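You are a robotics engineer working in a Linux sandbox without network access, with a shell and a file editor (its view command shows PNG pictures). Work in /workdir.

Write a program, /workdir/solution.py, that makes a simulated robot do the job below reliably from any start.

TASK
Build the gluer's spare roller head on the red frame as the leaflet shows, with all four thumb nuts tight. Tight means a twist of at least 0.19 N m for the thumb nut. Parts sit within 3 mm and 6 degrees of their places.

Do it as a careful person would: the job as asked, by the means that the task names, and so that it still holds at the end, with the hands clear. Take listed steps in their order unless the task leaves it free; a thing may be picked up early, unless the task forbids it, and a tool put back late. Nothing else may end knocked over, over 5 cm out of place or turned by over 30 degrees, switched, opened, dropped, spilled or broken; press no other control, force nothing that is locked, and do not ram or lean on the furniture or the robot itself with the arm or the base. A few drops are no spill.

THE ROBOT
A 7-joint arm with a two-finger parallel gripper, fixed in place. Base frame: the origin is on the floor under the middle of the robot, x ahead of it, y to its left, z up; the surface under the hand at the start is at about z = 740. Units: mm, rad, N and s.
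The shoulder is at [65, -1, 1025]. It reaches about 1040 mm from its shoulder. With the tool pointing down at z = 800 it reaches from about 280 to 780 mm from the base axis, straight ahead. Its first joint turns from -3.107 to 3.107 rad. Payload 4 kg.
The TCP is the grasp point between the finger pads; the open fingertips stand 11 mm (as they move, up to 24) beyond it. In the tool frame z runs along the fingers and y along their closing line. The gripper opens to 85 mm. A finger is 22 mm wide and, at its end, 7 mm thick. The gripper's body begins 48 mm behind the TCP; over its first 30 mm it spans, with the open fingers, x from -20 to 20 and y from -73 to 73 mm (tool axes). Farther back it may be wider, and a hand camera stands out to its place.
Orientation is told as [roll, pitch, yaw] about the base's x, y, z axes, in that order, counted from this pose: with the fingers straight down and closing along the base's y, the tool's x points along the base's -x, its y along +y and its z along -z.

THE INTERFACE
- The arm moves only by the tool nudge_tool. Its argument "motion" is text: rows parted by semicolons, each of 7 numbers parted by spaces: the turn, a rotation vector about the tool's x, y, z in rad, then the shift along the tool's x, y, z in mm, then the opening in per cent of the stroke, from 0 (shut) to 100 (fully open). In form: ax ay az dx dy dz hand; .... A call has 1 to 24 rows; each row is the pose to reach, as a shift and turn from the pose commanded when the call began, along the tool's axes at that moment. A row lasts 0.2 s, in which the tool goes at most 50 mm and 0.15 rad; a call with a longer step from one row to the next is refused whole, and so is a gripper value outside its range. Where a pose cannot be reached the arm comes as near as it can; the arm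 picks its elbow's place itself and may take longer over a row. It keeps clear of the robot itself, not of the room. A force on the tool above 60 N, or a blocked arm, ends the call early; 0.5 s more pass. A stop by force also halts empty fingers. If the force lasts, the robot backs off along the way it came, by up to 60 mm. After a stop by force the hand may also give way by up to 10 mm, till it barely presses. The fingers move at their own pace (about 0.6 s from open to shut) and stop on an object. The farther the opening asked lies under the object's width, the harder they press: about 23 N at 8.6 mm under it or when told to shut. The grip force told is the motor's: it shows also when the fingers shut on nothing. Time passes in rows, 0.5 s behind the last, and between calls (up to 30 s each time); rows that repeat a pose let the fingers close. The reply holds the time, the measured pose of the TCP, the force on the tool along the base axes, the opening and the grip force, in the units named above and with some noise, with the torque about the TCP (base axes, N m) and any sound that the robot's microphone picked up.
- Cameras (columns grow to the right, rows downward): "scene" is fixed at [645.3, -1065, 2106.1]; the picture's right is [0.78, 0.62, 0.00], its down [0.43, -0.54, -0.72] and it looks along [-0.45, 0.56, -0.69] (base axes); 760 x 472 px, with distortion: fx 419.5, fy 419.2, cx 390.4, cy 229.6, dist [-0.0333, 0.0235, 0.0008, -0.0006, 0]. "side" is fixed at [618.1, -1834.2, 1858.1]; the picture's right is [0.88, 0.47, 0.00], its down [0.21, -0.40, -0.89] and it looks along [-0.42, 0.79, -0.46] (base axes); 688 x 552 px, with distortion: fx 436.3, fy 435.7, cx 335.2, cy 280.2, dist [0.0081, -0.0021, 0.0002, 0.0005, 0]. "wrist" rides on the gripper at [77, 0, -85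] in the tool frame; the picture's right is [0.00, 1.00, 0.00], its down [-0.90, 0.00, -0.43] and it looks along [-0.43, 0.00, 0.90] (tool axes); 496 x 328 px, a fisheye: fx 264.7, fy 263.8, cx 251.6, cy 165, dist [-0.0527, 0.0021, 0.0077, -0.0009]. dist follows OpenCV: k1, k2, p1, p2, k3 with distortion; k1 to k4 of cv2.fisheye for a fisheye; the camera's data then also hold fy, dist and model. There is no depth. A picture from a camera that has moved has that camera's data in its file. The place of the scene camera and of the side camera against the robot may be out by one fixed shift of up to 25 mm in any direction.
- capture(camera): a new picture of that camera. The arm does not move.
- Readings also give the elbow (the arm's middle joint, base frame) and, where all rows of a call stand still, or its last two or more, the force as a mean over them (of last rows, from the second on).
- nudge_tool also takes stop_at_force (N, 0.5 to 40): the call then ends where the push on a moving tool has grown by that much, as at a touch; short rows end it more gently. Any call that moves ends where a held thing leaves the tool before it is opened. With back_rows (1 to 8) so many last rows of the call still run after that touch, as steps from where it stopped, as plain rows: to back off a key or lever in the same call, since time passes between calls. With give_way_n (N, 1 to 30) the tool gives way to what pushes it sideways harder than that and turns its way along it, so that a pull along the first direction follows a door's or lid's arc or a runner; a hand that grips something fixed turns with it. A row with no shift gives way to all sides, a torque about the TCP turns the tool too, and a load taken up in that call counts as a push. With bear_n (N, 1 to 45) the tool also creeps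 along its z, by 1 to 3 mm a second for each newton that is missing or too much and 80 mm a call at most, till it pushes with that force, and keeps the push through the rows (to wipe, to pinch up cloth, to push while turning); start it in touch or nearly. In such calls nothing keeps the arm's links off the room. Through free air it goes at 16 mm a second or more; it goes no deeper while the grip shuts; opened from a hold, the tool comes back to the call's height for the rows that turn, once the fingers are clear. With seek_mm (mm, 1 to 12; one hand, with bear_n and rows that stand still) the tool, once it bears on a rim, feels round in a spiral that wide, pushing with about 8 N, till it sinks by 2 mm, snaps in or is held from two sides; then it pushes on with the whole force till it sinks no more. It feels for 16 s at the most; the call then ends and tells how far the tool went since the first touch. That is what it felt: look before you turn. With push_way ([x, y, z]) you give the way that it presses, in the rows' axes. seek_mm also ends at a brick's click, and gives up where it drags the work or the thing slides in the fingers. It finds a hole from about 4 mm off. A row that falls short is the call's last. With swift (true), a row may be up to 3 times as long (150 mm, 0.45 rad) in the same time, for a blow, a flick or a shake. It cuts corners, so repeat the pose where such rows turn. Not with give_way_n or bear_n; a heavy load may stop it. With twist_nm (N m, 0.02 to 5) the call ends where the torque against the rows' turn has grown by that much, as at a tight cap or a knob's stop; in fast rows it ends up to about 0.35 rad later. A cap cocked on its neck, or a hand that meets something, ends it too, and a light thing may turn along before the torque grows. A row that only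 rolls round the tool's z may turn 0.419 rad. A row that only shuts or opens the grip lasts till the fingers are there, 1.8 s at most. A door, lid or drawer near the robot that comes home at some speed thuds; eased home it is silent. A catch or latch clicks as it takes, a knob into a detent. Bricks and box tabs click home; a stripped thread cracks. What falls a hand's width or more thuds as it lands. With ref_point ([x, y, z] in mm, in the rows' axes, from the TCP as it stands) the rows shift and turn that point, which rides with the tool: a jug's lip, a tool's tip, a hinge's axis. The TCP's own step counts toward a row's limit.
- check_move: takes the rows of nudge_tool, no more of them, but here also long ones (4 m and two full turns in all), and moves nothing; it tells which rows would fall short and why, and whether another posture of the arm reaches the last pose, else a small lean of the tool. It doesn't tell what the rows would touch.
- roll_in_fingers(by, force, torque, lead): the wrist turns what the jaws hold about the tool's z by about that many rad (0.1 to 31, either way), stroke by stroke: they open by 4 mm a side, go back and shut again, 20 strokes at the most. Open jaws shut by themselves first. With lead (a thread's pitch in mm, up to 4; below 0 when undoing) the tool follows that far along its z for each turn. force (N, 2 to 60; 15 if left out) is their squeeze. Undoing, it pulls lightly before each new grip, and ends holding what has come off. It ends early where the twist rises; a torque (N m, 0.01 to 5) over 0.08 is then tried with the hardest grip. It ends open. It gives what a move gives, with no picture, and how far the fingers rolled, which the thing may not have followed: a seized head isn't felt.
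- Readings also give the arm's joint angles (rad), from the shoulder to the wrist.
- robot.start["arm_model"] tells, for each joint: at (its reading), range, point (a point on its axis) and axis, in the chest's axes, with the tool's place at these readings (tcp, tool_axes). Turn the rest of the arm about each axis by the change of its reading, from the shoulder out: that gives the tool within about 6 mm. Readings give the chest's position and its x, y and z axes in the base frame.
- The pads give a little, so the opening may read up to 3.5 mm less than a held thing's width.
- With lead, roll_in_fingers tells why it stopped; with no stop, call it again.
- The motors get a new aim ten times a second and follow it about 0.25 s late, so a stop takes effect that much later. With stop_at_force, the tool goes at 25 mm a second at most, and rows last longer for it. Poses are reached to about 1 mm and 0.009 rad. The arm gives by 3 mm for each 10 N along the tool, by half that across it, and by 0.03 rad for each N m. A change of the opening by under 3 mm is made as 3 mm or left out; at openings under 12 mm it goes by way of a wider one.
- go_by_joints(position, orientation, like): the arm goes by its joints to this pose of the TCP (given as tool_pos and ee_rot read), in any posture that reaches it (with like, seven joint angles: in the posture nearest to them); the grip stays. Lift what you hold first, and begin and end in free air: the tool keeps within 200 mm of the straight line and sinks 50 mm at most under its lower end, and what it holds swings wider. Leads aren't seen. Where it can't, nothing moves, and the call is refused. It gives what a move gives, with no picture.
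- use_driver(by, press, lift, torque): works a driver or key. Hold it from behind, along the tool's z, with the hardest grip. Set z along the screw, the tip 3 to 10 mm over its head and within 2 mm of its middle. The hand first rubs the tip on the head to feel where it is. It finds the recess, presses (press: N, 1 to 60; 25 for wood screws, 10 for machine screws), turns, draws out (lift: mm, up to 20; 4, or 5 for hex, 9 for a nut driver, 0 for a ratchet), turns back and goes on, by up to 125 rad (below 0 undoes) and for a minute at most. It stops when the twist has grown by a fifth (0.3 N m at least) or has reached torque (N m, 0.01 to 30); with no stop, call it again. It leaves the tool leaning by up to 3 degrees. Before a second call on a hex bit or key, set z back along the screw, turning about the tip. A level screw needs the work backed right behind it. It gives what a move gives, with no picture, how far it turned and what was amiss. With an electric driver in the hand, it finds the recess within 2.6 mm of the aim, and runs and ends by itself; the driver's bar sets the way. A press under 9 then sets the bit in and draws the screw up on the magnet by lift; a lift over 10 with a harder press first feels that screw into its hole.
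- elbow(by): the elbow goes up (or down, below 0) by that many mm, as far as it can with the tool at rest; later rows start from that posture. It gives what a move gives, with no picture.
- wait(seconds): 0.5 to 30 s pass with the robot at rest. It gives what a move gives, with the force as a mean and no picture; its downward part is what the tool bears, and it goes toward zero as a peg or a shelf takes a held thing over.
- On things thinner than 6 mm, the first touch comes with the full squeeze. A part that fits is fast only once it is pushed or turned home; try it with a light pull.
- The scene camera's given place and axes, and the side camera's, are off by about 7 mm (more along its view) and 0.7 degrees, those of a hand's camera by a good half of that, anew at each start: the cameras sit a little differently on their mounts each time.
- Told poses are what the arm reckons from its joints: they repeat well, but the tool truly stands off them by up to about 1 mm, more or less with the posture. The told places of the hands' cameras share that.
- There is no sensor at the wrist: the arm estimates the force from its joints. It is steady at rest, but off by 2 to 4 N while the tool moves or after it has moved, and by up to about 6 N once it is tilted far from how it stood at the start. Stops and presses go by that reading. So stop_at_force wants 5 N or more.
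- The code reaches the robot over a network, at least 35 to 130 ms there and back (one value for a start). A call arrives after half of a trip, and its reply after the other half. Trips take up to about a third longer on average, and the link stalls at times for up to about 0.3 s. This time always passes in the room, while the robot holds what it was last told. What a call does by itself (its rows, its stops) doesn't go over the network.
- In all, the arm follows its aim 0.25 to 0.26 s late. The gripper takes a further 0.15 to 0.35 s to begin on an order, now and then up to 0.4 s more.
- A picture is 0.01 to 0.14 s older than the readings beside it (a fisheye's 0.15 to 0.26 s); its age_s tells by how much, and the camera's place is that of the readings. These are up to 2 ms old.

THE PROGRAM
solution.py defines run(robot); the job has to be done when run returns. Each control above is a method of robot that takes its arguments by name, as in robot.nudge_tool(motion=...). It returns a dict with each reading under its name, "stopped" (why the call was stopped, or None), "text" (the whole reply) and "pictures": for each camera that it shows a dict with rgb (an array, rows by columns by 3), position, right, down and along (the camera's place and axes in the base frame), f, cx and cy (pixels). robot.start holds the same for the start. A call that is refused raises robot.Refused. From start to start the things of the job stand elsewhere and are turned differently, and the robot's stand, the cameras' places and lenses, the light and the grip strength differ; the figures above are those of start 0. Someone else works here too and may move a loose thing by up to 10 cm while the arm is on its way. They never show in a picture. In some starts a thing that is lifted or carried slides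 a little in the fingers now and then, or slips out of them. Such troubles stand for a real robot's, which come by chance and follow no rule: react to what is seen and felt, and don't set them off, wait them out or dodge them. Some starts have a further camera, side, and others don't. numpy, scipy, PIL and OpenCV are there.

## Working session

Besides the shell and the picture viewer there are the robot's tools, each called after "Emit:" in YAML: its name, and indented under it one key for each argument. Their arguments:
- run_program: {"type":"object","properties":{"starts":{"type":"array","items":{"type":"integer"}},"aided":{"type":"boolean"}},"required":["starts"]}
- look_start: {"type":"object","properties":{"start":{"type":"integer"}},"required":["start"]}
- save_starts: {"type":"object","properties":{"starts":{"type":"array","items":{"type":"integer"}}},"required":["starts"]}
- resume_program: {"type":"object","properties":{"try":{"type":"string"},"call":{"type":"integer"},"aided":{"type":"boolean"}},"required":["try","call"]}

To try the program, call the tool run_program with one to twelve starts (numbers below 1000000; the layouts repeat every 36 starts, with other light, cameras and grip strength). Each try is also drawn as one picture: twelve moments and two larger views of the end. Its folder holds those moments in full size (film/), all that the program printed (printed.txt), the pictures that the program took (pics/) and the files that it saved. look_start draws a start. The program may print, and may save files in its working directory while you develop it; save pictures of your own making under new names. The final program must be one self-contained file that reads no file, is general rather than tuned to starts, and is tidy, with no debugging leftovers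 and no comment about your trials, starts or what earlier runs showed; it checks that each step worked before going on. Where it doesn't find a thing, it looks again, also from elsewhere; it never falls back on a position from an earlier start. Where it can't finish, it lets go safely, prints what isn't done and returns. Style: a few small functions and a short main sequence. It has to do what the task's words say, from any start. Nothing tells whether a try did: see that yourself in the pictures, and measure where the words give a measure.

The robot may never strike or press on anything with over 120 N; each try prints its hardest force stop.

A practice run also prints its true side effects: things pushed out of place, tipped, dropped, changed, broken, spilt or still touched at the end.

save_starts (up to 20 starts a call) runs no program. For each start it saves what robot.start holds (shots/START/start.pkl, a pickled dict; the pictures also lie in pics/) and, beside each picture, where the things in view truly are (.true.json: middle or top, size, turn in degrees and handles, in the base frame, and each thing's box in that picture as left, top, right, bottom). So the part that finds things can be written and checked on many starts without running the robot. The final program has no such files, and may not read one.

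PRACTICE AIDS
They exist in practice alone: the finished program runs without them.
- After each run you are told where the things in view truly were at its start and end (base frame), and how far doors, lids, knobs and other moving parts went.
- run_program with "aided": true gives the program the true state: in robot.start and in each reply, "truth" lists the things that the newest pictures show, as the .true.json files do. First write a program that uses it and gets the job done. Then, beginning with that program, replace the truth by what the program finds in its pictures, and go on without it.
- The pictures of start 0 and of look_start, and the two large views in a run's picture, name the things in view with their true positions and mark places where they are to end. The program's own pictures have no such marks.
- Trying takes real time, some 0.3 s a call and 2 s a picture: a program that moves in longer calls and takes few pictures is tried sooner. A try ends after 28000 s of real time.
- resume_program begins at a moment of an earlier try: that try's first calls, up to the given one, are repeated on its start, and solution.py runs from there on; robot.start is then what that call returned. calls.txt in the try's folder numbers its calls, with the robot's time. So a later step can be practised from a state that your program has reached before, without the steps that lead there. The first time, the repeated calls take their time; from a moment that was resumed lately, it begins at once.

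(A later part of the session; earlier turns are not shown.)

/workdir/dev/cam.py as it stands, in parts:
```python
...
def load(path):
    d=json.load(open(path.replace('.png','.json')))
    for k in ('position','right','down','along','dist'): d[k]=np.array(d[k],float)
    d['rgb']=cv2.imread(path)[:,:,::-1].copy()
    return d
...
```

```bash
cd /workdir && cat src/4_arm.py src/5_look.py dev/harness.py dev/x1.py dev/lib.py dev/build.sh
```

```text
# ---------------------------------------------------------------- the arm

UPPER_ARM, FOREARM, HAND = 420.8, 314.4, 309.5
LONGEST, SHORTEST = 729, 255  # from the shoulder to the wrist
DOWN = pose(turn=Y * np.pi)
OPEN = 85


def posture(tools):
    """For tool poses, with the elbow up: the wrist's distance from the shoulder, its bend and its roll."""
    across, along = tools[..., :3, 1], tools[..., :3, 2]
    wrist = tools[..., :3, 3] - HAND * along - SHOULDER
    length, level = norm(wrist, axis=-1), norm(wrist[..., :2], axis=-1)
    corner = np.arccos(((length ** 2 + FOREARM ** 2 - UPPER_ARM ** 2) / (2 * length * FOREARM)).clip(-1, 1))
    pitch = (np.arctan2(wrist[..., 2], level) - corner)[..., None]
    outward = wrist * (1, 1, 0) / level[..., None]
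    hinge = np.cross(np.cos(pitch) * outward + np.sin(pitch) * Z, along)
    bend = (hinge * np.cross(Z, outward)).sum(-1)
    return length, bend, np.arctan2((np.cross(hinge, across) * along).sum(-1), -(hinge * across).sum(-1))


def strain(tools):
    """How awkward tool poses are for the arm: infinite where it cannot take them."""
    length, bend, roll = posture(tools)
    lean = np.arccos((-tools[..., 2, 2]).clip(-1, 1))
    possible = (length < LONGEST) & (length > SHORTEST) & (bend > 0.06) & (abs(roll) < 2.92) & (lean < 1.25)
    return np.where(possible, lean ** 2 + 0.03 * abs(roll) + (length - 705).clip(0) / 100 + (0.3 - bend).clip(0), np.inf)


def bearings(tool):
    """A tool pose as the wrist's azimuth and radius, the TCP's height, two leans and a twist."""
    wrist = tool[:3, 3] - HAND * tool[:3, 2] - SHOULDER
    azimuth = np.arctan2(wrist[1], wrist[0])
    tool = pose(turn=-Z * azimuth) @ tool
    axis = np.cross(-Z, tool[:3, 2])
    lean = axis / (norm(axis) + 1e-12) * angle(-Z, tool[:3, 2])
    level, roll = pose(turn=-lean) @ tool, posture(pose(turn=Z * azimuth) @ tool)[2]
    twist = roll + wrap(np.arctan2(level[1, 0], level[0, 0]) - roll)
    return np.array([azimuth, norm(wrist[:2]), tool[2, 3], *lean[:2], twist])


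def orientation(azimuth, lean, twist):
    return pose(turn=Z * azimuth) @ pose(turn=(*lean, 0)) @ pose(turn=Z * (twist + np.pi)) @ DOWN


def tool_at(azimuth, radius, height, *turns):
    """The tool pose for such bearings, drawn in as far as the arm's reach requires."""
    tool = orientation(azimuth, turns[:2], turns[2])
    rise = height - HAND * tool[2, 2] - SHOULDER[2]
    radius = min(radius, np.sqrt((LONGEST + 1) ** 2 - rise ** 2))
    return put_at(tool, SHOULDER + (radius * np.cos(azimuth), radius * np.sin(azimuth), rise) + HAND * tool[:3, 2])


def between(a, b, share):
    step = inv(a) @ b
    return a @ pose(step[:3, 3] * share, turn_of(step) * share)


def paced(way, speed):
    """Poses one row apart along way(0..1), starting and ending gently."""
    steps = [inv(way(t)) @ way(t + 0.1) for t in np.arange(10) / 10]
    rows = 10 * max(max(norm(step[:3, 3]) / speed, norm(turn_of(step)) / 0.13) for step in steps)
    ramp = np.minimum(np.arange(1, np.ceil(rows) + 4), 3)
    pace = np.minimum(ramp, ramp[::-1]) if rows > 1 else np.ones(1)
    return [way(t) for t in np.cumsum(pace) / pace.sum()]


class Arm:
    def __init__(self, robot):
        self.robot, self.opening = robot, OPEN
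        self.mount, self.gains = np.eye(4), None
        self.read(robot.start)

    def read(self, reply):
        self.reply, self.width = reply, min(max(reply['gripper_width'], 0), OPEN)
        self.tool = pose(reply['tool_pos'], Rotation.from_euler('xyz', reply['ee_rot']).as_rotvec()) @ DOWN
        return reply

    def follow(self, tools, **options):
        """Runs through the poses; tells whether it did so without being stopped."""
        for first in range(0, len(tools), 24):
            steps = inv(self.tool) @ np.array(tools[first:first + 24])
            rows = (np.r_[turn_of(step), step[:3, 3], self.opening / OPEN * 100] for step in steps)
            motion = '; '.join(' '.join(f'{value:.4f}' for value in row) for row in rows)
            if self.read(self.robot.nudge_tool(motion=motion, **options))['stopped']:
                return False
        return True

    def glide(self, goal, speed=20, **options):
        """Goes straight to a pose, at `speed` mm a row."""
        start = self.tool
        return self.follow(paced(lambda share: between(start, goal, share), speed), **options)

    def settle(self, goal, tolerance=0.25):
        for _ in range(4):
            miss = inv(self.tool) @ goal
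            if norm(miss[:3, 3]) < tolerance and norm(turn_of(miss)) < tolerance / 60:
                break
            self.glide(goal)

    def grip(self, opening):
        self.opening = min(opening, OPEN)
        self.follow([self.tool] * 4)

    def travel(self, goal, relief, load=np.zeros((0, 3))):
        """Goes up, across and down to a pose, clear of the relief; `load` is what it carries."""
        body = np.vstack([gripper(round(self.width)).skin[::5], gripper(round(self.opening)).skin[::5], load])
        for _ in range(3):
            a, b = bearings(self.tool), bearings(goal)
            b[0] = a[0] + wrap(b[0] - a[0])
            up, over = a.copy(), b.copy()
            for _ in range(2):
                level = max(step[2] + 20 - relief.gap(apply(tool_at(*step), body)) for step in np.linspace(up, over, 30))
                up[2], over[2] = max(up[2], level), max(over[2], level)
            legs = [(p, q) for p, q in ((a, up), (up, over), (over, b)) if abs(q - p).max() > 1e-3]
            tools = [tool for p, q in legs for tool in paced(lambda share: tool_at(*(p + share * (q - p))), 40)]
            if self.follow(tools + [goal]) and norm((self.tool - goal)[:3, 3]) < 15:
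                return self.settle(goal, 1.5)
            if DEBUG: DEBUG('travel', self.reply['text'])
        raise Trouble('the arm did not get where it should')

    def photograph(self):
        picture = self.robot.capture(camera='wrist')['pictures']['wrist']
        if self.gains is None:
            self.gains = white_balance(picture)
        return View(picture, self.width, self.gains, self.mount)


class Relief:
    """The height of the bench and the things on it, each grown sideways by a margin."""

    def __init__(self, bench, margin, but=None):
        self.corner = bench.corner
        heights = cv2.resize(np.float32(bench.ground), (EXTENT, EXTENT), interpolation=cv2.INTER_NEAREST)
        for shape, T in bench.things(but):
            skin = apply(T, shape.skin)
            np.maximum.at(heights, self.cells(skin), np.float32(skin[:, 2]))
        self.heights = cv2.dilate(heights, disc(margin) if margin < 6 else np.ones((2 * margin,) * 2, np.uint8))

    def cells(self, points):
        return tuple((points[:, 1::-1] - self.corner[::-1]).astype(int).clip(0, EXTENT - 1).T)

    def gap(self, points):
        """How far the points stay above it."""
        return (points[:, 2] - self.heights[self.cells(points)]).min()


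# ---------------------------------------------------------------- looking

def vantages(bench, target, distance, slant, count, but=None, taken=()):
    """Tool poses from which the camera sees a point from different sides, about `slant` off the vertical."""
    relief, others = Relief(bench, 15), bench.things(but, target)
    azimuth = np.arctan2(*(target - SHOULDER)[1::-1])
    leans = [(0, 0)] + [(r * np.cos(a), r * np.sin(a)) for r in (0.22, 0.45, 0.7, 0.95) for a in around(8)]
    sight = apply(CAMERA, (0, -0.1, 1)) - CAMERA[:3, 3]
    options = list(product(leans, np.linspace(-2.6, 2.6, 9), (1, 1.25, 1.6)))
    tools = np.array([pose(target) @ orientation(azimuth, lean, twist) @ pose(-CAMERA[:3, 3] - sight * distance * more)
                      for lean, twist, more in options])
    lines = tools[:, :3, :3] @ sight / norm(sight)
    costs = 0.4 * strain(tools) + abs(np.arccos(-lines[:, 2]) - slant) + [more for _, _, more in options]
    costs[posture(tools)[0] > LONGEST - 8] = np.inf
    chosen, used = [], [(target - view.eye) / norm(target - view.eye) for view in taken]
    while len(chosen) < count:
        apart = np.arccos((lines @ np.reshape(used, (-1, 3)).T).clip(-1, 1)).min(1, initial=0.75)
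        best = np.argmin(costs - 1.6 * apart)
        if costs[best] == np.inf:
            break
        costs[best], eye = np.inf, apply(tools[best], CAMERA[:3, 3])
        spot = target + lattice((-8, 8), (-8, 8), (4,))
        if (relief.gap(apply(tools[best], gripper(OPEN).skin)) > 12
                and not any(shape.hides(apply(inv(T), eye), apply(inv(T), spot)).sum() > 1 for shape, T in others)):
            chosen.append(tools[best])
            used.append(lines[best])
    return chosen


def look_at(arm, bench, target, distance, slant, count, but=None, taken=()):
    tools, views, relief = vantages(bench, target, distance, slant, count, but, taken), [], Relief(bench, 25)
    arm.opening = OPEN
    while tools:
        nearest = np.argmin([abs(bearings(tool)[5] - bearings(arm.tool)[5]) for tool in tools])
        arm.travel(tools.pop(nearest), relief)
        arm.follow([arm.tool])
        views.append(arm.photograph())
    return views


def overview(arm, azimuth):
    """A picture from high over the bench."""
    bench = Bench(arm.tool[:3, 3])
    bench.ground += 230
    arm.travel(tool_at(azimuth, 330, 1075, 0, -0.45, 0), Relief(bench, 1))
    arm.follow([arm.tool])
    return arm.photograph()


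def spot_frame(bench, views):
    """The frame's pose where the views show the most red, or None."""
    red = cv2.GaussianBlur(bench.overhead(views, FRAME.colours, TABLE + 15, ()), (0, 0), 45 / CELL)
    if red.max() < 0.5:
        return None
    place = bench.cells.reshape(-1, 3)[red.argmax()] + Z * TABLE
    span = np.arange(-14, 15) * 3
    poses = search(FRAME, views, [pose(place, Z * yaw) for yaw in around(72)], lattice(span, span, (0,)), keep=4)
    fits = [fit(FRAME.shape, T, views, UPRIGHT, reaches=(6, 5, 4, 3)) for T in poses]
    best = max((judge(FRAME, T, views) for T in fits), key=lambda sighting: sighting.worth)
    return pose((*best.pose[:2, 3], TABLE), Z * turn_of(best.pose)[2]) if best.fill > 0.7 else None


def survey(arm):
    """Finds the frame, calibrates the camera on it, charts the bench and finds the parts."""
    start = bearings(arm.tool)[0]
    for azimuth in sorted((0.5, -0.5, 1.5, -1.5, 2.4, -2.4), key=lambda a: abs(a - 0.4 * start)):
        views = [overview(arm, azimuth)]
        frame = spot_frame(Bench(views[0].eye), views)
        if frame is not None:
            break
    else:
        raise Trouble('the red frame is not to be seen')
    bench = Bench(frame[:3, 3])
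    bench.frame = frame
    azimuth = np.arctan2(*(frame[:3, 3] - SHOULDER)[1::-1])
    views += [overview(arm, azimuth + side) for side in (0.6, -0.6)]
    bench.chart(views)
    close = look_at(arm, bench, frame[:3, 3] + Z * 60, 260, 0.3, 4)
    bench.frame, arm.mount = calibrate(frame, views + close)
    bench.frame = max((judge(FRAME, bench.frame @ pose(turn=Z * half), close) for half in (0, np.pi)),
                      key=lambda sighting: sighting.worth).pose
    views += close
    for corners in sorted(bench.boards, key=lambda corners: norm(corners.mean(0) - arm.tool[:3, 3])):
        for corner in corners:
            views += look_at(arm, bench, 0.7 * corner + 0.3 * corners.mean(0), 290, 0.1, 1)
    bench.frame, arm.mount = calibrate(bench.frame, views)
    bench.chart(views)
    bench.discover(views)
    return bench


# ======== development harness
import pickle as _pk, time as _tm
_LOG = dict(pics=[], notes=[])
_photo = Arm.photograph
def _photograph(self):
    v = _photo(self)
    p = {k: v.lens[k] for k in v.lens if k not in ('rgb',)}
    p['png'] = cv2.imencode('.png', v.lens['rgb'])[1]; p['width'] = self.width; p['time'] = self.reply['time']
    p['tool'] = self.tool.copy(); v.index = len(_LOG['pics']); _LOG['pics'].append(p); _LOG['mount'] = self.mount; _LOG['gains'] = self.gains
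    return v
Arm.photograph = _photograph
def note(*a):
    _LOG['notes'].append((len(_LOG['pics']),) + a)
def say(*a):
    with open('log.txt', 'a') as f: print('p%d' % len(_LOG['pics']), *a, file=f)
def DEBUG(tag, *a):
    if tag == 'discover': return
    say(tag, *[np.round(x, 2) if isinstance(x, (float, np.ndarray)) else x for x in a])
def save():
    _pk.dump(_LOG, open('log.pkl', 'wb'))
def state(bench):
    return bench.frame.copy(), [(p.kind.name, p.pose.copy(), p.seat) for p in bench.parts]
np.set_printoptions(suppress=True, linewidth=200)
def run(robot):
    try:
        arm=Arm(robot); _LOG['truth']=robot.start.get('truth')
        t0=_tm.process_time(); bench=survey(arm); note('state',state(bench))
        print('t',arm.reply['time'],'cpu',round(_tm.process_time()-t0),'missing',[k.name for k in LEAFLET if bench.missing(k)])
        for p in sorted(bench.parts,key=lambda p:np.arctan2(p.middle[1],p.middle[0])):
            V=look_at(arm,bench,p.middle,230 if p.kind.large else 175,.5,3,p)
            note('close',p.kind.name,p.pose,[v.index for v in V])
        print('t',arm.reply['time'])
    finally: save()
import os
os.environ['OMP_NUM_THREADS']=os.environ['OPENBLAS_NUM_THREADS']='1'
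import glob,pickle,time,os,sys
sys.path.insert(0,'/workdir/dev')
for f in sorted(glob.glob('/workdir/src/[1-9]*.py')): exec(compile(open(f).read(),f,'exec'))
from show import sheet
def draw(v,things,sc=1.,box=None,others=()):
    im=np.ascontiguousarray(v.lens['rgb'][:,:,::-1]); x0=y0=0
    U=[v.visible(s,T,others)[1] for s,T in things]
    if box:
        c=v.project(apply(things[0][1],things[0][0].middle)); x0,y0=np.clip(c-box,0,[496-2*box,328-2*box]).astype(int); im=im[y0:y0+2*box,x0:x0+2*box]
    im=cv2.resize(im,None,fx=sc,fy=sc,interpolation=cv2.INTER_CUBIC)
    for uv in U:
        for q in ((uv-[x0,y0]+.5)*sc-.5): cv2.circle(im,tuple(int(x) for x in q*8),5 if sc<2 else 7,(255,255,0),-1,cv2.LINE_AA,3)
    return im
def survey_views(s,mount=np.eye(4)):
    A=pickle.load(open(f'/workdir/runs/007_start{s}/views.pkl','rb')); g=white_balance(A[0])
    return A,[View(p,p['width'],g,mount) for p in A[:13]]
STARTS=(0,1,3,4,5,11,12,14,15,16,17,19)
KINDS={k.name:k for k in LEAFLET}
class Log:
    def __init__(s,run):
        s.d=pickle.load(open(glob.glob(f'/workdir/runs/{run}/log.pkl')[0],'rb')); s.notes=s.d['notes']; s.c={}
    def view(s,i):
        if i not in s.c:
            p=dict(s.d['pics'][i]); p['rgb']=cv2.imdecode(p['png'],1); s.c[i]=View(p,p['width'],s.d['gains'],s.d['mount']); s.c[i].index=i
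        return s.c[i]
    def bench(s,st):
        B=Bench(st[0][:3,3]); B.frame=st[0]; B.parts=[Part(KINDS[n],T,seat) for n,T,seat in st[1]]; return B
#!/bin/bash
cd /workdir; cat src/[1-9]*.py dev/harness.py dev/$1.py > solution.py; python -m py_compile solution.py
```

View /workdir/start0/pics/000_scene.png

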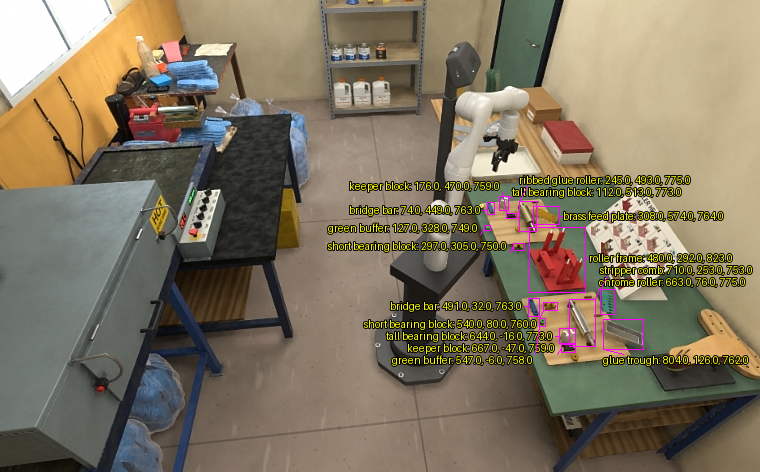

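```bash
cd /workdir && ls dev runs shots/1 shots/1/pics pics | head -120; cat dev/show.py dev/t6.py; python - <<'E'
import json,glob
for f in glob.glob('/workdir/shots/1/**/*scene*.true.json',recursive=True):
    d=json.load(open(f))
    for t in (d if isinstance(d,list) else d.get('things',d)): print(t)
E
```

```text
dev:
ba.py
base.py
build.sh
cal.pkl
cam.py
col.py
col2.py
col3.py
core.py
dims.py
dims2.py
harness.py
leaf.py
lib.py
mounts.pkl
ortho.py
par.sh
show.py
t1.py
t2.py
t3.py
t4.py
t5.py
t6.py
x1.py

pics:
a.png
b.png
c.png
m0.png
m11.png
m12.png
m14.png
m19.png
m3.png

runs:
002_start1
003_start0
004_start2
005_start2
006_start2
007_start0
007_start1
007_start11
007_start12
007_start14
007_start15
007_start16
007_start17
007_start19
007_start3
007_start4
007_start5
008_start19

shots/1:
pics
start.pkl

shots/1/pics:
000_scene.json
000_scene.png
000_scene.true.json
000_side.json
000_side.png
000_side.true.json
000_wrist.json
000_wrist.png
000_wrist.true.json
import cv2,numpy as np
def sheet(ims,n):
    h=max(i.shape[0] for i in ims);w=max(i.shape[1] for i in ims)
    ims=[np.pad(i,((0,h-i.shape[0]),(0,w-i.shape[1]),(0,0))) for i in ims]
    ims=ims+[ims[0]*0]*(-len(ims)%n)
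    return np.vstack([np.hstack(ims[i:i+n]) for i in range(0,len(ims),n)])
def zoom(v,x0,y0,w,h,s,g=1.):
    im=v['rgb'][y0:y0+h,x0:x0+w,::-1].astype(np.float32)
    return cv2.resize((255*(im/255)**g).astype(np.uint8),None,fx=s,fy=s,interpolation=cv2.INTER_CUBIC)
from lib import *
L=Log(sys.argv[1]); st=[n for n in L.notes if n[1]=='state'][0]; B=L.bench(st[2])
cv2.imwrite('pics/a.png',sheet([draw(L.view(i),[(s,T) for s,T in B.things()[1:]],.75) for i in range(st[0])],4))
S=[]
for n in L.notes:
    if n[1]=='close': S+=[cv2.resize(draw(L.view(i),[(KINDS[n[2]].shape,n[3])],1.,120 if KINDS[n[2]].large else 55),(165,165),interpolation=cv2.INTER_CUBIC) for i in n[4]]
cv2.imwrite('pics/b.png',sheet(S,9))
{'name': 'roller frame', 'centre': [501.0, 316.0, 823.0], 'size': [230.0, 160.0, 166.0], 'yaw': -131.0, 'tilt': 0, 'foot_top_z': [740.0, 906.0], 'box': [488, 203, 557, 252]}
{'name': 'glue trough', 'centre': [883.0, 195.0, 761.0], 'size': [132.0, 58.0, 27.0], 'yaw': -89.0, 'tilt': 7, 'foot_top_z': [740.0, 783.0], 'box': [607, 259, 631, 280]}
{'name': 'short bearing block', 'centre': [359.0, 407.0, 760.0], 'size': [21.0, 41.0, 22.0], 'yaw': 127.0, 'tilt': 0, 'foot_top_z': [749.0, 771.0], 'box': [492, 225, 499, 231]}
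{'name': 'tall bearing block', 'centre': [212.0, 578.0, 773.0], 'size': [21.0, 41.0, 48.0], 'yaw': -29.0, 'tilt': 0, 'foot_top_z': [749.0, 796.0], 'box': [478, 207, 488, 218]}
{'name': 'keeper block', 'centre': [269.0, 496.0, 759.0], 'size': [21.0, 41.0, 20.0], 'yaw': -9.0, 'tilt': 0, 'foot_top_z': [749.0, 769.0], 'box': [483, 219, 491, 224]}
{'name': 'green buffer', 'centre': [223.0, 440.0, 758.0], 'size': [20.0, 20.0, 18.0], 'yaw': -7.0, 'tilt': 0, 'foot_top_z': [749.0, 766.0]}
{'name': 'bridge bar', 'centre': [145.0, 520.0, 763.0], 'size': [18.0, 74.0, 10.0], 'yaw': 45.0, 'tilt': 0, 'foot_top_z': [758.0, 768.0], 'box': [462, 212, 469, 218]}
{'name': 'short bearing block', 'centre': [610.0, 151.0, 760.0], 'size': [21.0, 41.0, 22.0], 'yaw': -45.0, 'tilt': 0, 'foot_top_z': [749.0, 771.0], 'box': [530, 253, 543, 261]}
{'name': 'tall bearing block', 'centre': [666.0, 106.0, 773.0], 'size': [21.0, 41.0, 48.0], 'yaw': -144.0, 'tilt': 0, 'foot_top_z': [749.0, 796.0], 'box': [543, 252, 554, 269]}
{'name': 'keeper block', 'centre': [706.0, -18.0, 759.0], 'size': [21.0, 41.0, 20.0], 'yaw': 143.0, 'tilt': 0, 'foot_top_z': [749.0, 769.0], 'box': [543, 276, 557, 283]}
{'name': 'green buffer', 'centre': [740.0, 13.0, 758.0], 'size': [20.0, 20.0, 18.0], 'yaw': -59.0, 'tilt': 0, 'foot_top_z': [749.0, 766.0], 'box': [560, 274, 567, 282]}
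{'name': 'bridge bar', 'centre': [562.0, 103.0, 763.0], 'size': [18.0, 74.0, 10.0], 'yaw': 45.0, 'tilt': 0, 'foot_top_z': [758.0, 768.0], 'box': [513, 252, 526, 262]}
{'name': 'ribbed glue roller', 'centre': [316.0, 564.0, 775.0], 'size': [200.0, 47.0, 47.0], 'yaw': -45.0, 'tilt': 11, 'foot_top_z': [747.0, 803.0], 'box': [492, 209, 511, 224]}
{'name': 'chrome roller', 'centre': [733.0, 146.0, 775.0], 'size': [200.0, 36.0, 36.0], 'yaw': -45.0, 'tilt': 11, 'foot_top_z': [754.0, 796.0], 'box': [554, 249, 590, 273]}
{'name': 'brass feed plate', 'centre': [392.0, 713.0, 753.0], 'size': [110.0, 50.0, 15.0], 'yaw': -59.0, 'tilt': 8, 'foot_top_z': [740.0, 765.0], 'box': [519, 211, 533, 221]}
{'name': 'stripper comb', 'centre': [777.0, 299.0, 755.0], 'size': [110.0, 50.0, 15.0], 'yaw': -50.0, 'tilt': 15, 'foot_top_z': [740.0, 770.0], 'box': [579, 250, 606, 264]}
```

Emit:
run_program:
  starts: [0,3,4,11,12,14,16,17]

```text
start 0: the program ran to its end; ended at 387 s after 227 calls; force stops 0; side effects: none; picture: runs/009_start0/film.png
truly, at the start (base frame, mm): roller frame middle [480.0, 292.0, 823.0], turned -45.0 degrees; glue trough middle [804.0, 126.0, 762.0], turned -164.0 degrees; short bearing block middle [297.0, 305.0, 750.0], turned 117.0 degrees; tall bearing block middle [112.0, 513.0, 773.0], turned -177.0 degrees; keeper block middle [176.0, 470.0, 759.0], turned -48.0 degrees; green buffer middle [127.0, 328.0, 749.0], turned -37.0 degrees; bridge bar middle [74.0, 449.0, 763.0], turned 45.0 degrees; short bearing block middle [540.0, 80.0, 760.0], turned -45.0 degrees; tall bearing block middle [644.0, -16.0, 773.0], turned -30.0 degrees; keeper block middle [667.0, -47.0, 759.0], turned -45.0 degrees; green buffer middle [547.0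, -6.0, 758.0], turned 145.0 degrees; bridge bar middle [491.0, 32.0, 763.0], turned 45.0 degrees; ribbed glue roller middle [245.0, 493.0, 775.0], turned -45.0 degrees; chrome roller middle [663.0, 76.0, 775.0], turned -45.0 degrees; brass feed plate middle [308.0, 574.0, 764.0], turned -174.0 degrees; stripper comb middle [710.0, 253.0, 753.0], turned 110.0 degrees
truly, at the end (base frame, mm): roller frame middle [480.0, 292.0, 823.0], turned -45.0 degrees; glue trough middle [804.0, 126.0, 762.0], turned -164.0 degrees; short bearing block middle [297.0, 305.0, 750.0], turned 117.0 degrees; tall bearing block middle [112.0, 513.0, 773.0], turned -177.0 degrees; keeper block middle [176.0, 470.0, 759.0], turned -48.0 degrees; green buffer middle [127.0, 328.0, 749.0], turned -37.0 degrees; bridge bar middle [74.0, 449.0, 763.0], turned 45.0 degrees; short bearing block middle [540.0, 80.0, 760.0], turned -45.0 degrees; tall bearing block middle [644.0, -16.0, 773.0], turned -30.0 degrees; keeper block middle [667.0, -47.0, 759.0], turned -45.0 degrees; green buffer middle [547.0, -6.0, 758.0], turned 145.0 degrees; bridge bar middle [491.0, 32.0, 763.0], turned 45.0 degrees; ribbed glue roller middle [245.0, 493.0, 775.0], turned -45.0 degrees; chrome roller middle [663.0, 76.0, 775.0], turned -45.0 degrees; brass feed plate middle [308.0, 574.0, 764.0], turned -174.0 degrees; stripper comb middle [710.0, 253.0, 753.0], turned 110.0 degrees
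t 76.1 cpu 60 missing []
t 386.7

start 3: the program ran to its end; ended at 374 s after 225 calls; force stops 0; side effects: none; picture: runs/009_start3/film.png
truly, at the start (base frame, mm): roller frame middle [416.0, 462.0, 823.0], turned 44.0 degrees; glue trough middle [795.0, 343.0, 762.0], turned -112.0 degrees; short bearing block middle [271.0, 551.0, 760.0], turned 123.0 degrees; tall bearing block middle [116.0, 581.0, 769.0], turned -32.0 degrees; keeper block middle [37.0, 636.0, 750.0], turned 57.0 degrees; green buffer middle [169.0, 625.0, 758.0], turned 125.0 degrees; bridge bar middle [93.0, 682.0, 763.0], turned 38.0 degrees; short bearing block middle [552.0, 303.0, 760.0], turned -148.0 degrees; tall bearing block middle [641.0, 210.0, 773.0], turned -100.0 degrees; keeper block middle [667.0, 165.0, 759.0], turned -45.0 degrees; green buffer middle [584.0, 232.0, 758.0], turned -131.0 degrees; bridge bar middle [491.0, 244.0, 763.0], turned 45.0 degrees; ribbed glue roller middle [268.0, 706.0, 775.0], turned -52.0 degrees; chrome roller middle [663.0, 288.0, 775.0], turned -45.0 degrees; brass feed plate middle [362.0, 821.0, 755.0], turned 172.0 degrees; stripper comb middle [673.0, 404.0, 765.0], turned -45.0 degrees
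truly, at the end (base frame, mm): roller frame middle [416.0, 462.0, 823.0], turned 44.0 degrees; glue trough middle [795.0, 343.0, 762.0], turned -112.0 degrees; short bearing block middle [271.0, 551.0, 760.0], turned 123.0 degrees; tall bearing block middle [116.0, 581.0, 769.0], turned -32.0 degrees; keeper block middle [37.0, 636.0, 750.0], turned 57.0 degrees; green buffer middle [181.0, 692.0, 758.0], turned 125.0 degrees; bridge bar middle [93.0, 682.0, 763.0], turned 38.0 degrees; short bearing block middle [552.0, 303.0, 760.0], turned -148.0 degrees; tall bearing block middle [641.0, 210.0, 773.0], turned -100.0 degrees; keeper block middle [667.0, 165.0, 759.0], turned -45.0 degrees; green buffer middle [584.0, 232.0, 758.0], turned -131.0 degrees; bridge bar middle [491.0, 244.0, 763.0], turned 45.0 degrees; ribbed glue roller middle [268.0, 706.0, 775.0], turned -52.0 degrees; chrome roller middle [663.0, 288.0, 775.0], turned -45.0 degrees; brass feed plate middle [362.0, 821.0, 755.0], turned 172.0 degrees; stripper comb middle [673.0, 404.0, 765.0], turned -45.0 degrees
t 75.0 cpu 54 missing []
t 374.3

start 4: the program ran to its end; ended at 395 s after 230 calls; force stops 0; side effects: none; picture: runs/009_start4/film.png
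truly, at the start (base frame, mm): roller frame middle [559.0, 464.0, 823.0], turned -122.0 degrees; glue trough middle [883.0, 265.0, 762.0], turned -45.0 degrees; short bearing block middle [351.0, 526.0, 760.0], turned 91.0 degrees; tall bearing block middle [213.0, 643.0, 773.0], turned -16.0 degrees; keeper block middle [200.0, 561.0, 759.0], turned -36.0 degrees; green buffer middle [316.0, 580.0, 758.0], turned -177.0 degrees; bridge bar middle [162.0, 617.0, 763.0], turned 48.0 degrees; short bearing block middle [681.0, 248.0, 760.0], turned 82.0 degrees; tall bearing block middle [736.0, 162.0, 773.0], turned -157.0 degrees; keeper block middle [773.0, 129.0, 759.0], turned -45.0 degrees; green buffer middle [658.0, 148.0, 758.0], turned -45.0 degrees; bridge bar middle [598.0, 209.0, 763.0], turned 45.0 degrees; ribbed glue roller middle [330.0, 671.0, 775.0], turned -42.0 degrees; chrome roller middle [769.0, 252.0, 775.0], turned -45.0 degrees; brass feed plate middle [406.0, 753.0, 756.0], turned 65.0 degrees; stripper comb middle [811.0, 430.0, 753.0], turned -55.0 degrees
truly, at the end (base frame, mm): roller frame middle [559.0, 464.0, 823.0], turned -122.0 degrees; glue trough middle [883.0, 265.0, 762.0], turned -45.0 degrees; short bearing block middle [351.0, 526.0, 760.0], turned 91.0 degrees; tall bearing block middle [213.0, 643.0, 773.0], turned -16.0 degrees; keeper block middle [200.0, 561.0, 759.0], turned -36.0 degrees; green buffer middle [316.0, 580.0, 758.0], turned -177.0 degrees; bridge bar middle [162.0, 617.0, 763.0], turned 48.0 degrees; short bearing block middle [681.0, 248.0, 760.0], turned 82.0 degrees; tall bearing block middle [736.0, 162.0, 773.0], turned -157.0 degrees; keeper block middle [773.0, 129.0, 759.0], turned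 -45.0 degrees; green buffer middle [658.0, 148.0, 758.0], turned -45.0 degrees; bridge bar middle [598.0, 209.0, 763.0], turned 45.0 degrees; ribbed glue roller middle [330.0, 671.0, 775.0], turned -42.0 degrees; chrome roller middle [769.0, 252.0, 775.0], turned -45.0 degrees; brass feed plate middle [406.0, 753.0, 756.0], turned 65.0 degrees; stripper comb middle [811.0, 430.0, 753.0], turned -55.0 degrees
t 78.5 cpu 53 missing []
t 394.7

start 11: the program ran to its end; ended at 386 s after 227 calls; force stops 0; side effects: none; picture: runs/009_start11/film.png
truly, at the start (base frame, mm): roller frame middle [507.0, 329.0, 823.0], turned -54.0 degrees; glue trough middle [812.0, 124.0, 762.0], turned -45.0 degrees; short bearing block middle [398.0, 445.0, 760.0], turned -64.0 degrees; tall bearing block middle [188.0, 419.0, 773.0], turned -14.0 degrees; keeper block middle [115.0, 417.0, 755.0], turned -42.0 degrees; green buffer middle [144.0, 392.0, 749.0], turned 11.0 degrees; bridge bar middle [110.0, 484.0, 763.0], turned 45.0 degrees; short bearing block middle [575.0, 115.0, 760.0], turned -45.0 degrees; tall bearing block middle [598.0, 59.0, 773.0], turned 45.0 degrees; keeper block middle [702.0, -12.0, 759.0], turned -45.0 degrees; green buffer middle [635.0, 88.0, 758.0], turned 46.0 degrees; bridge bar middle [527.0, 67.0, 763.0], turned 45.0 degrees; ribbed glue roller middle [281.0, 528.0, 775.0], turned -45.0 degrees; chrome roller middle [698.0, 111.0, 775.0], turned -45.0 degrees; brass feed plate middle [393.0, 561.0, 756.0], turned 28.0 degrees; stripper comb middle [763.0, 285.0, 752.0], turned 111.0 degrees
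truly, at the end (base frame, mm): roller frame middle [507.0, 329.0, 823.0], turned -54.0 degrees; glue trough middle [812.0, 124.0, 762.0], turned -45.0 degrees; short bearing block middle [398.0, 445.0, 760.0], turned -64.0 degrees; tall bearing block middle [188.0, 419.0, 773.0], turned -14.0 degrees; keeper block middle [115.0, 417.0, 755.0], turned -42.0 degrees; green buffer middle [144.0, 392.0, 749.0], turned 11.0 degrees; bridge bar middle [110.0, 484.0, 763.0], turned 45.0 degrees; short bearing block middle [575.0, 115.0, 760.0], turned -45.0 degrees; tall bearing block middle [598.0, 59.0, 773.0], turned 45.0 degrees; keeper block middle [702.0, -12.0, 759.0], turned -45.0 degrees; green buffer middle [635.0, 88.0, 758.0], turned 46.0 degrees; bridge bar middle [527.0, 67.0, 763.0], turned 45.0 degrees; ribbed glue roller middle [281.0, 528.0, 775.0], turned -45.0 degrees; chrome roller middle [698.0, 111.0, 775.0], turned -45.0 degrees; brass feed plate middle [393.0, 561.0, 756.0], turned 28.0 degrees; stripper comb middle [763.0, 285.0, 752.0], turned 111.0 degrees
t 74.4 cpu 62 missing []
t 386.3

start 12: the program ran to its end; ended at 371 s after 230 calls; force stops 0; side effects: none; picture: runs/009_start12/film.png
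truly, at the start (base frame, mm): roller frame middle [566.0, 391.0, 823.0], turned 55.0 degrees; glue trough middle [876.0, 217.0, 762.0], turned -43.0 degrees; short bearing block middle [405.0, 463.0, 760.0], turned 31.0 degrees; tall bearing block middle [278.0, 453.0, 773.0], turned 149.0 degrees; keeper block middle [213.0, 588.0, 759.0], turned 34.0 degrees; green buffer middle [194.0, 485.0, 749.0], turned 46.0 degrees; bridge bar middle [186.0, 558.0, 763.0], turned 45.0 degrees; short bearing block middle [646.0, 188.0, 760.0], turned -126.0 degrees; tall bearing block middle [704.0, 138.0, 773.0], turned -43.0 degrees; keeper block middle [770.0, 77.0, 759.0], turned -43.0 degrees; green buffer middle [691.0, 34.0, 758.0], turned 155.0 degrees; bridge bar middle [592.0, 149.0, 763.0], turned 47.0 degrees; ribbed glue roller middle [357.0, 602.0, 775.0], turned -45.0 degrees; chrome roller middle [761.0, 200.0, 775.0], turned -43.0 degrees; brass feed plate middle [426.0, 700.0, 762.0], turned -147.0 degrees; stripper comb middle [825.0, 369.0, 754.0], turned -78.0 degrees
truly, at the end (base frame, mm): roller frame middle [566.0, 391.0, 823.0], turned 55.0 degrees; glue trough middle [876.0, 217.0, 762.0], turned -43.0 degrees; short bearing block middle [405.0, 463.0, 760.0], turned 31.0 degrees; tall bearing block middle [278.0, 453.0, 773.0], turned 149.0 degrees; keeper block middle [213.0, 588.0, 759.0], turned 34.0 degrees; green buffer middle [194.0, 485.0, 749.0], turned 46.0 degrees; bridge bar middle [186.0, 558.0, 763.0], turned 45.0 degrees; short bearing block middle [646.0, 188.0, 760.0], turned -126.0 degrees; tall bearing block middle [704.0, 138.0, 773.0], turned -43.0 degrees; keeper block middle [770.0, 77.0, 759.0], turned -43.0 degrees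; green buffer middle [691.0, 34.0, 758.0], turned 155.0 degrees; bridge bar middle [592.0, 149.0, 763.0], turned 47.0 degrees; ribbed glue roller middle [357.0, 602.0, 775.0], turned -45.0 degrees; chrome roller middle [761.0, 200.0, 775.0], turned -43.0 degrees; brass feed plate middle [426.0, 700.0, 762.0], turned -147.0 degrees; stripper comb middle [825.0, 369.0, 754.0], turned -78.0 degrees
t 76.1 cpu 56 missing []
t 371.3

start 14: the program ran to its end; ended at 384 s after 227 calls; force stops 0; side effects: none; picture: runs/009_start14/film.png
truly, at the start (base frame, mm): roller frame middle [472.0, 265.0, 823.0], turned 53.0 degrees; glue trough middle [807.0, 128.0, 761.0], turned 116.0 degrees; short bearing block middle [372.0, 341.0, 751.0], turned -40.0 degrees; tall bearing block middle [127.0, 526.0, 773.0], turned -111.0 degrees; keeper block middle [155.0, 428.0, 759.0], turned 105.0 degrees; green buffer middle [242.0, 426.0, 758.0], turned 25.0 degrees; bridge bar middle [82.0, 449.0, 763.0], turned 50.0 degrees; short bearing block middle [557.0, 48.0, 760.0], turned -166.0 degrees; tall bearing block middle [610.0, -15.0, 773.0], turned 13.0 degrees; keeper block middle [650.0, -42.0, 759.0], turned -45.0 degrees; green buffer middle [552.0, -28.0, 758.0], turned -45.0 degrees; bridge bar middle [491.0, 32.0, 763.0], turned 45.0 degrees; ribbed glue roller middle [248.0, 508.0, 775.0], turned -40.0 degrees; chrome roller middle [663.0, 76.0, 775.0], turned -45.0 degrees; brass feed plate middle [327.0, 648.0, 753.0], turned 100.0 degrees; stripper comb middle [678.0, 216.0, 763.0], turned 161.0 degrees
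truly, at the end (base frame, mm): roller frame middle [472.0, 265.0, 823.0], turned 53.0 degrees; glue trough middle [807.0, 128.0, 761.0], turned 116.0 degrees; short bearing block middle [372.0, 341.0, 751.0], turned -40.0 degrees; tall bearing block middle [127.0, 526.0, 773.0], turned -111.0 degrees; keeper block middle [155.0, 428.0, 759.0], turned 105.0 degrees; green buffer middle [242.0, 426.0, 758.0], turned 25.0 degrees; bridge bar middle [82.0, 449.0, 763.0], turned 50.0 degrees; short bearing block middle [621.0, 57.0, 760.0], turned -146.0 degrees; tall bearing block middle [610.0, -15.0, 773.0], turned 13.0 degrees; keeper block middle [650.0, -42.0, 759.0], turned -45.0 degrees; green buffer middle [552.0, -28.0, 758.0], turned -45.0 degrees; bridge bar middle [491.0, 32.0, 763.0], turned 45.0 degrees; ribbed glue roller middle [248.0, 508.0, 775.0], turned -40.0 degrees; chrome roller middle [663.0, 76.0, 775.0], turned -45.0 degrees; brass feed plate middle [327.0, 648.0, 753.0], turned 100.0 degrees; stripper comb middle [678.0, 216.0, 763.0], turned 161.0 degrees
t 74.1 cpu 49 missing []
t 383.9

start 16: the program ran to its end; ended at 394 s after 230 calls; force stops 0; side effects: none; picture: runs/009_start16/film.png
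truly, at the start (base frame, mm): roller frame middle [461.0, 358.0, 823.0], turned 72.0 degrees; glue trough middle [821.0, 196.0, 762.0], turned -47.0 degrees; short bearing block middle [316.0, 453.0, 760.0], turned 71.0 degrees; tall bearing block middle [214.0, 547.0, 773.0], turned 24.0 degrees; keeper block middle [118.0, 486.0, 754.0], turned -155.0 degrees; green buffer middle [150.0, 573.0, 758.0], turned 86.0 degrees; bridge bar middle [110.0, 555.0, 763.0], turned 45.0 degrees; short bearing block middle [583.0, 194.0, 760.0], turned -47.0 degrees; tall bearing block middle [604.0, 141.0, 773.0], turned -34.0 degrees; keeper block middle [698.0, 46.0, 759.0], turned 136.0 degrees; green buffer middle [658.0, 154.0, 758.0], turned 55.0 degrees; bridge bar middle [534.0, 148.0, 763.0], turned 43.0 degrees; ribbed glue roller middle [281.0, 599.0, 775.0], turned -45.0 degrees; chrome roller middle [706.0, 186.0, 775.0], turned -47.0 degrees; brass feed plate middle [358.0, 717.0, 758.0], turned -9.0 degrees; stripper comb middle [856.0, 306.0, 747.0], turned -153.0 degrees
truly, at the end (base frame, mm): roller frame middle [461.0, 358.0, 823.0], turned 72.0 degrees; glue trough middle [821.0, 196.0, 762.0], turned -47.0 degrees; short bearing block middle [316.0, 453.0, 760.0], turned 71.0 degrees; tall bearing block middle [214.0, 547.0, 773.0], turned 24.0 degrees; keeper block middle [118.0, 486.0, 754.0], turned -155.0 degrees; green buffer middle [150.0, 573.0, 758.0], turned 86.0 degrees; bridge bar middle [110.0, 555.0, 763.0], turned 45.0 degrees; short bearing block middle [583.0, 194.0, 760.0], turned -47.0 degrees; tall bearing block middle [604.0, 141.0, 773.0], turned -34.0 degrees; keeper block middle [698.0, 46.0, 759.0], turned 136.0 degrees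; green buffer middle [658.0, 154.0, 758.0], turned 55.0 degrees; bridge bar middle [534.0, 148.0, 763.0], turned 43.0 degrees; ribbed glue roller middle [281.0, 599.0, 775.0], turned -45.0 degrees; chrome roller middle [706.0, 186.0, 775.0], turned -47.0 degrees; brass feed plate middle [358.0, 717.0, 758.0], turned -9.0 degrees; stripper comb middle [856.0, 306.0, 747.0], turned -153.0 degrees
t 80.4 cpu 58 missing []
t 394.0

start 17: the program ran to its end; ended at 388 s after 227 calls; force stops 0; side effects: none; picture: runs/009_start17/film.png
truly, at the start (base frame, mm): roller frame middle [423.0, 430.0, 823.0], turned -143.0 degrees; glue trough middle [813.0, 332.0, 758.0], turned 34.0 degrees; short bearing block middle [308.0, 549.0, 757.0], turned 70.0 degrees; tall bearing block middle [87.0, 674.0, 773.0], turned -45.0 degrees; keeper block middle [115.0, 562.0, 759.0], turned -10.0 degrees; green buffer middle [91.0, 508.0, 749.0], turned 142.0 degrees; bridge bar middle [39.0, 626.0, 763.0], turned 45.0 degrees; short bearing block middle [523.0, 243.0, 760.0], turned -1.0 degrees; tall bearing block middle [571.0, 173.0, 773.0], turned -69.0 degrees; keeper block middle [580.0, 68.0, 759.0], turned 152.0 degrees; green buffer middle [499.0, 163.0, 758.0], turned 44.0 degrees; bridge bar middle [456.0, 209.0, 763.0], turned 45.0 degrees; ribbed glue roller middle [210.0, 670.0, 775.0], turned -45.0 degrees; chrome roller middle [627.0, 252.0, 775.0], turned -45.0 degrees; brass feed plate middle [280.0, 776.0, 761.0], turned -119.0 degrees; stripper comb middle [687.0, 407.0, 754.0], turned 169.0 degrees
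truly, at the end (base frame, mm): roller frame middle [423.0, 430.0, 823.0], turned -143.0 degrees; glue trough middle [813.0, 332.0, 758.0], turned 34.0 degrees; short bearing block middle [308.0, 549.0, 757.0], turned 70.0 degrees; tall bearing block middle [87.0, 674.0, 773.0], turned -45.0 degrees; keeper block middle [115.0, 562.0, 759.0], turned -10.0 degrees; green buffer middle [91.0, 508.0, 749.0], turned 142.0 degrees; bridge bar middle [39.0, 626.0, 763.0], turned 45.0 degrees; short bearing block middle [523.0, 243.0, 760.0], turned -1.0 degrees; tall bearing block middle [571.0, 173.0, 773.0], turned -69.0 degrees; keeper block middle [580.0, 68.0, 759.0], turned 152.0 degrees; green buffer middle [499.0, 163.0, 758.0], turned 44.0 degrees; bridge bar middle [456.0, 209.0, 763.0], turned 45.0 degrees; ribbed glue roller middle [210.0, 670.0, 775.0], turned -45.0 degrees; chrome roller middle [627.0, 252.0, 775.0], turned -45.0 degrees; brass feed plate middle [280.0, 776.0, 761.0], turned -119.0 degrees; stripper comb middle [687.0, 407.0, 754.0], turned 169.0 degrees
t 76.9 cpu 47 missing []
t 387.5
```

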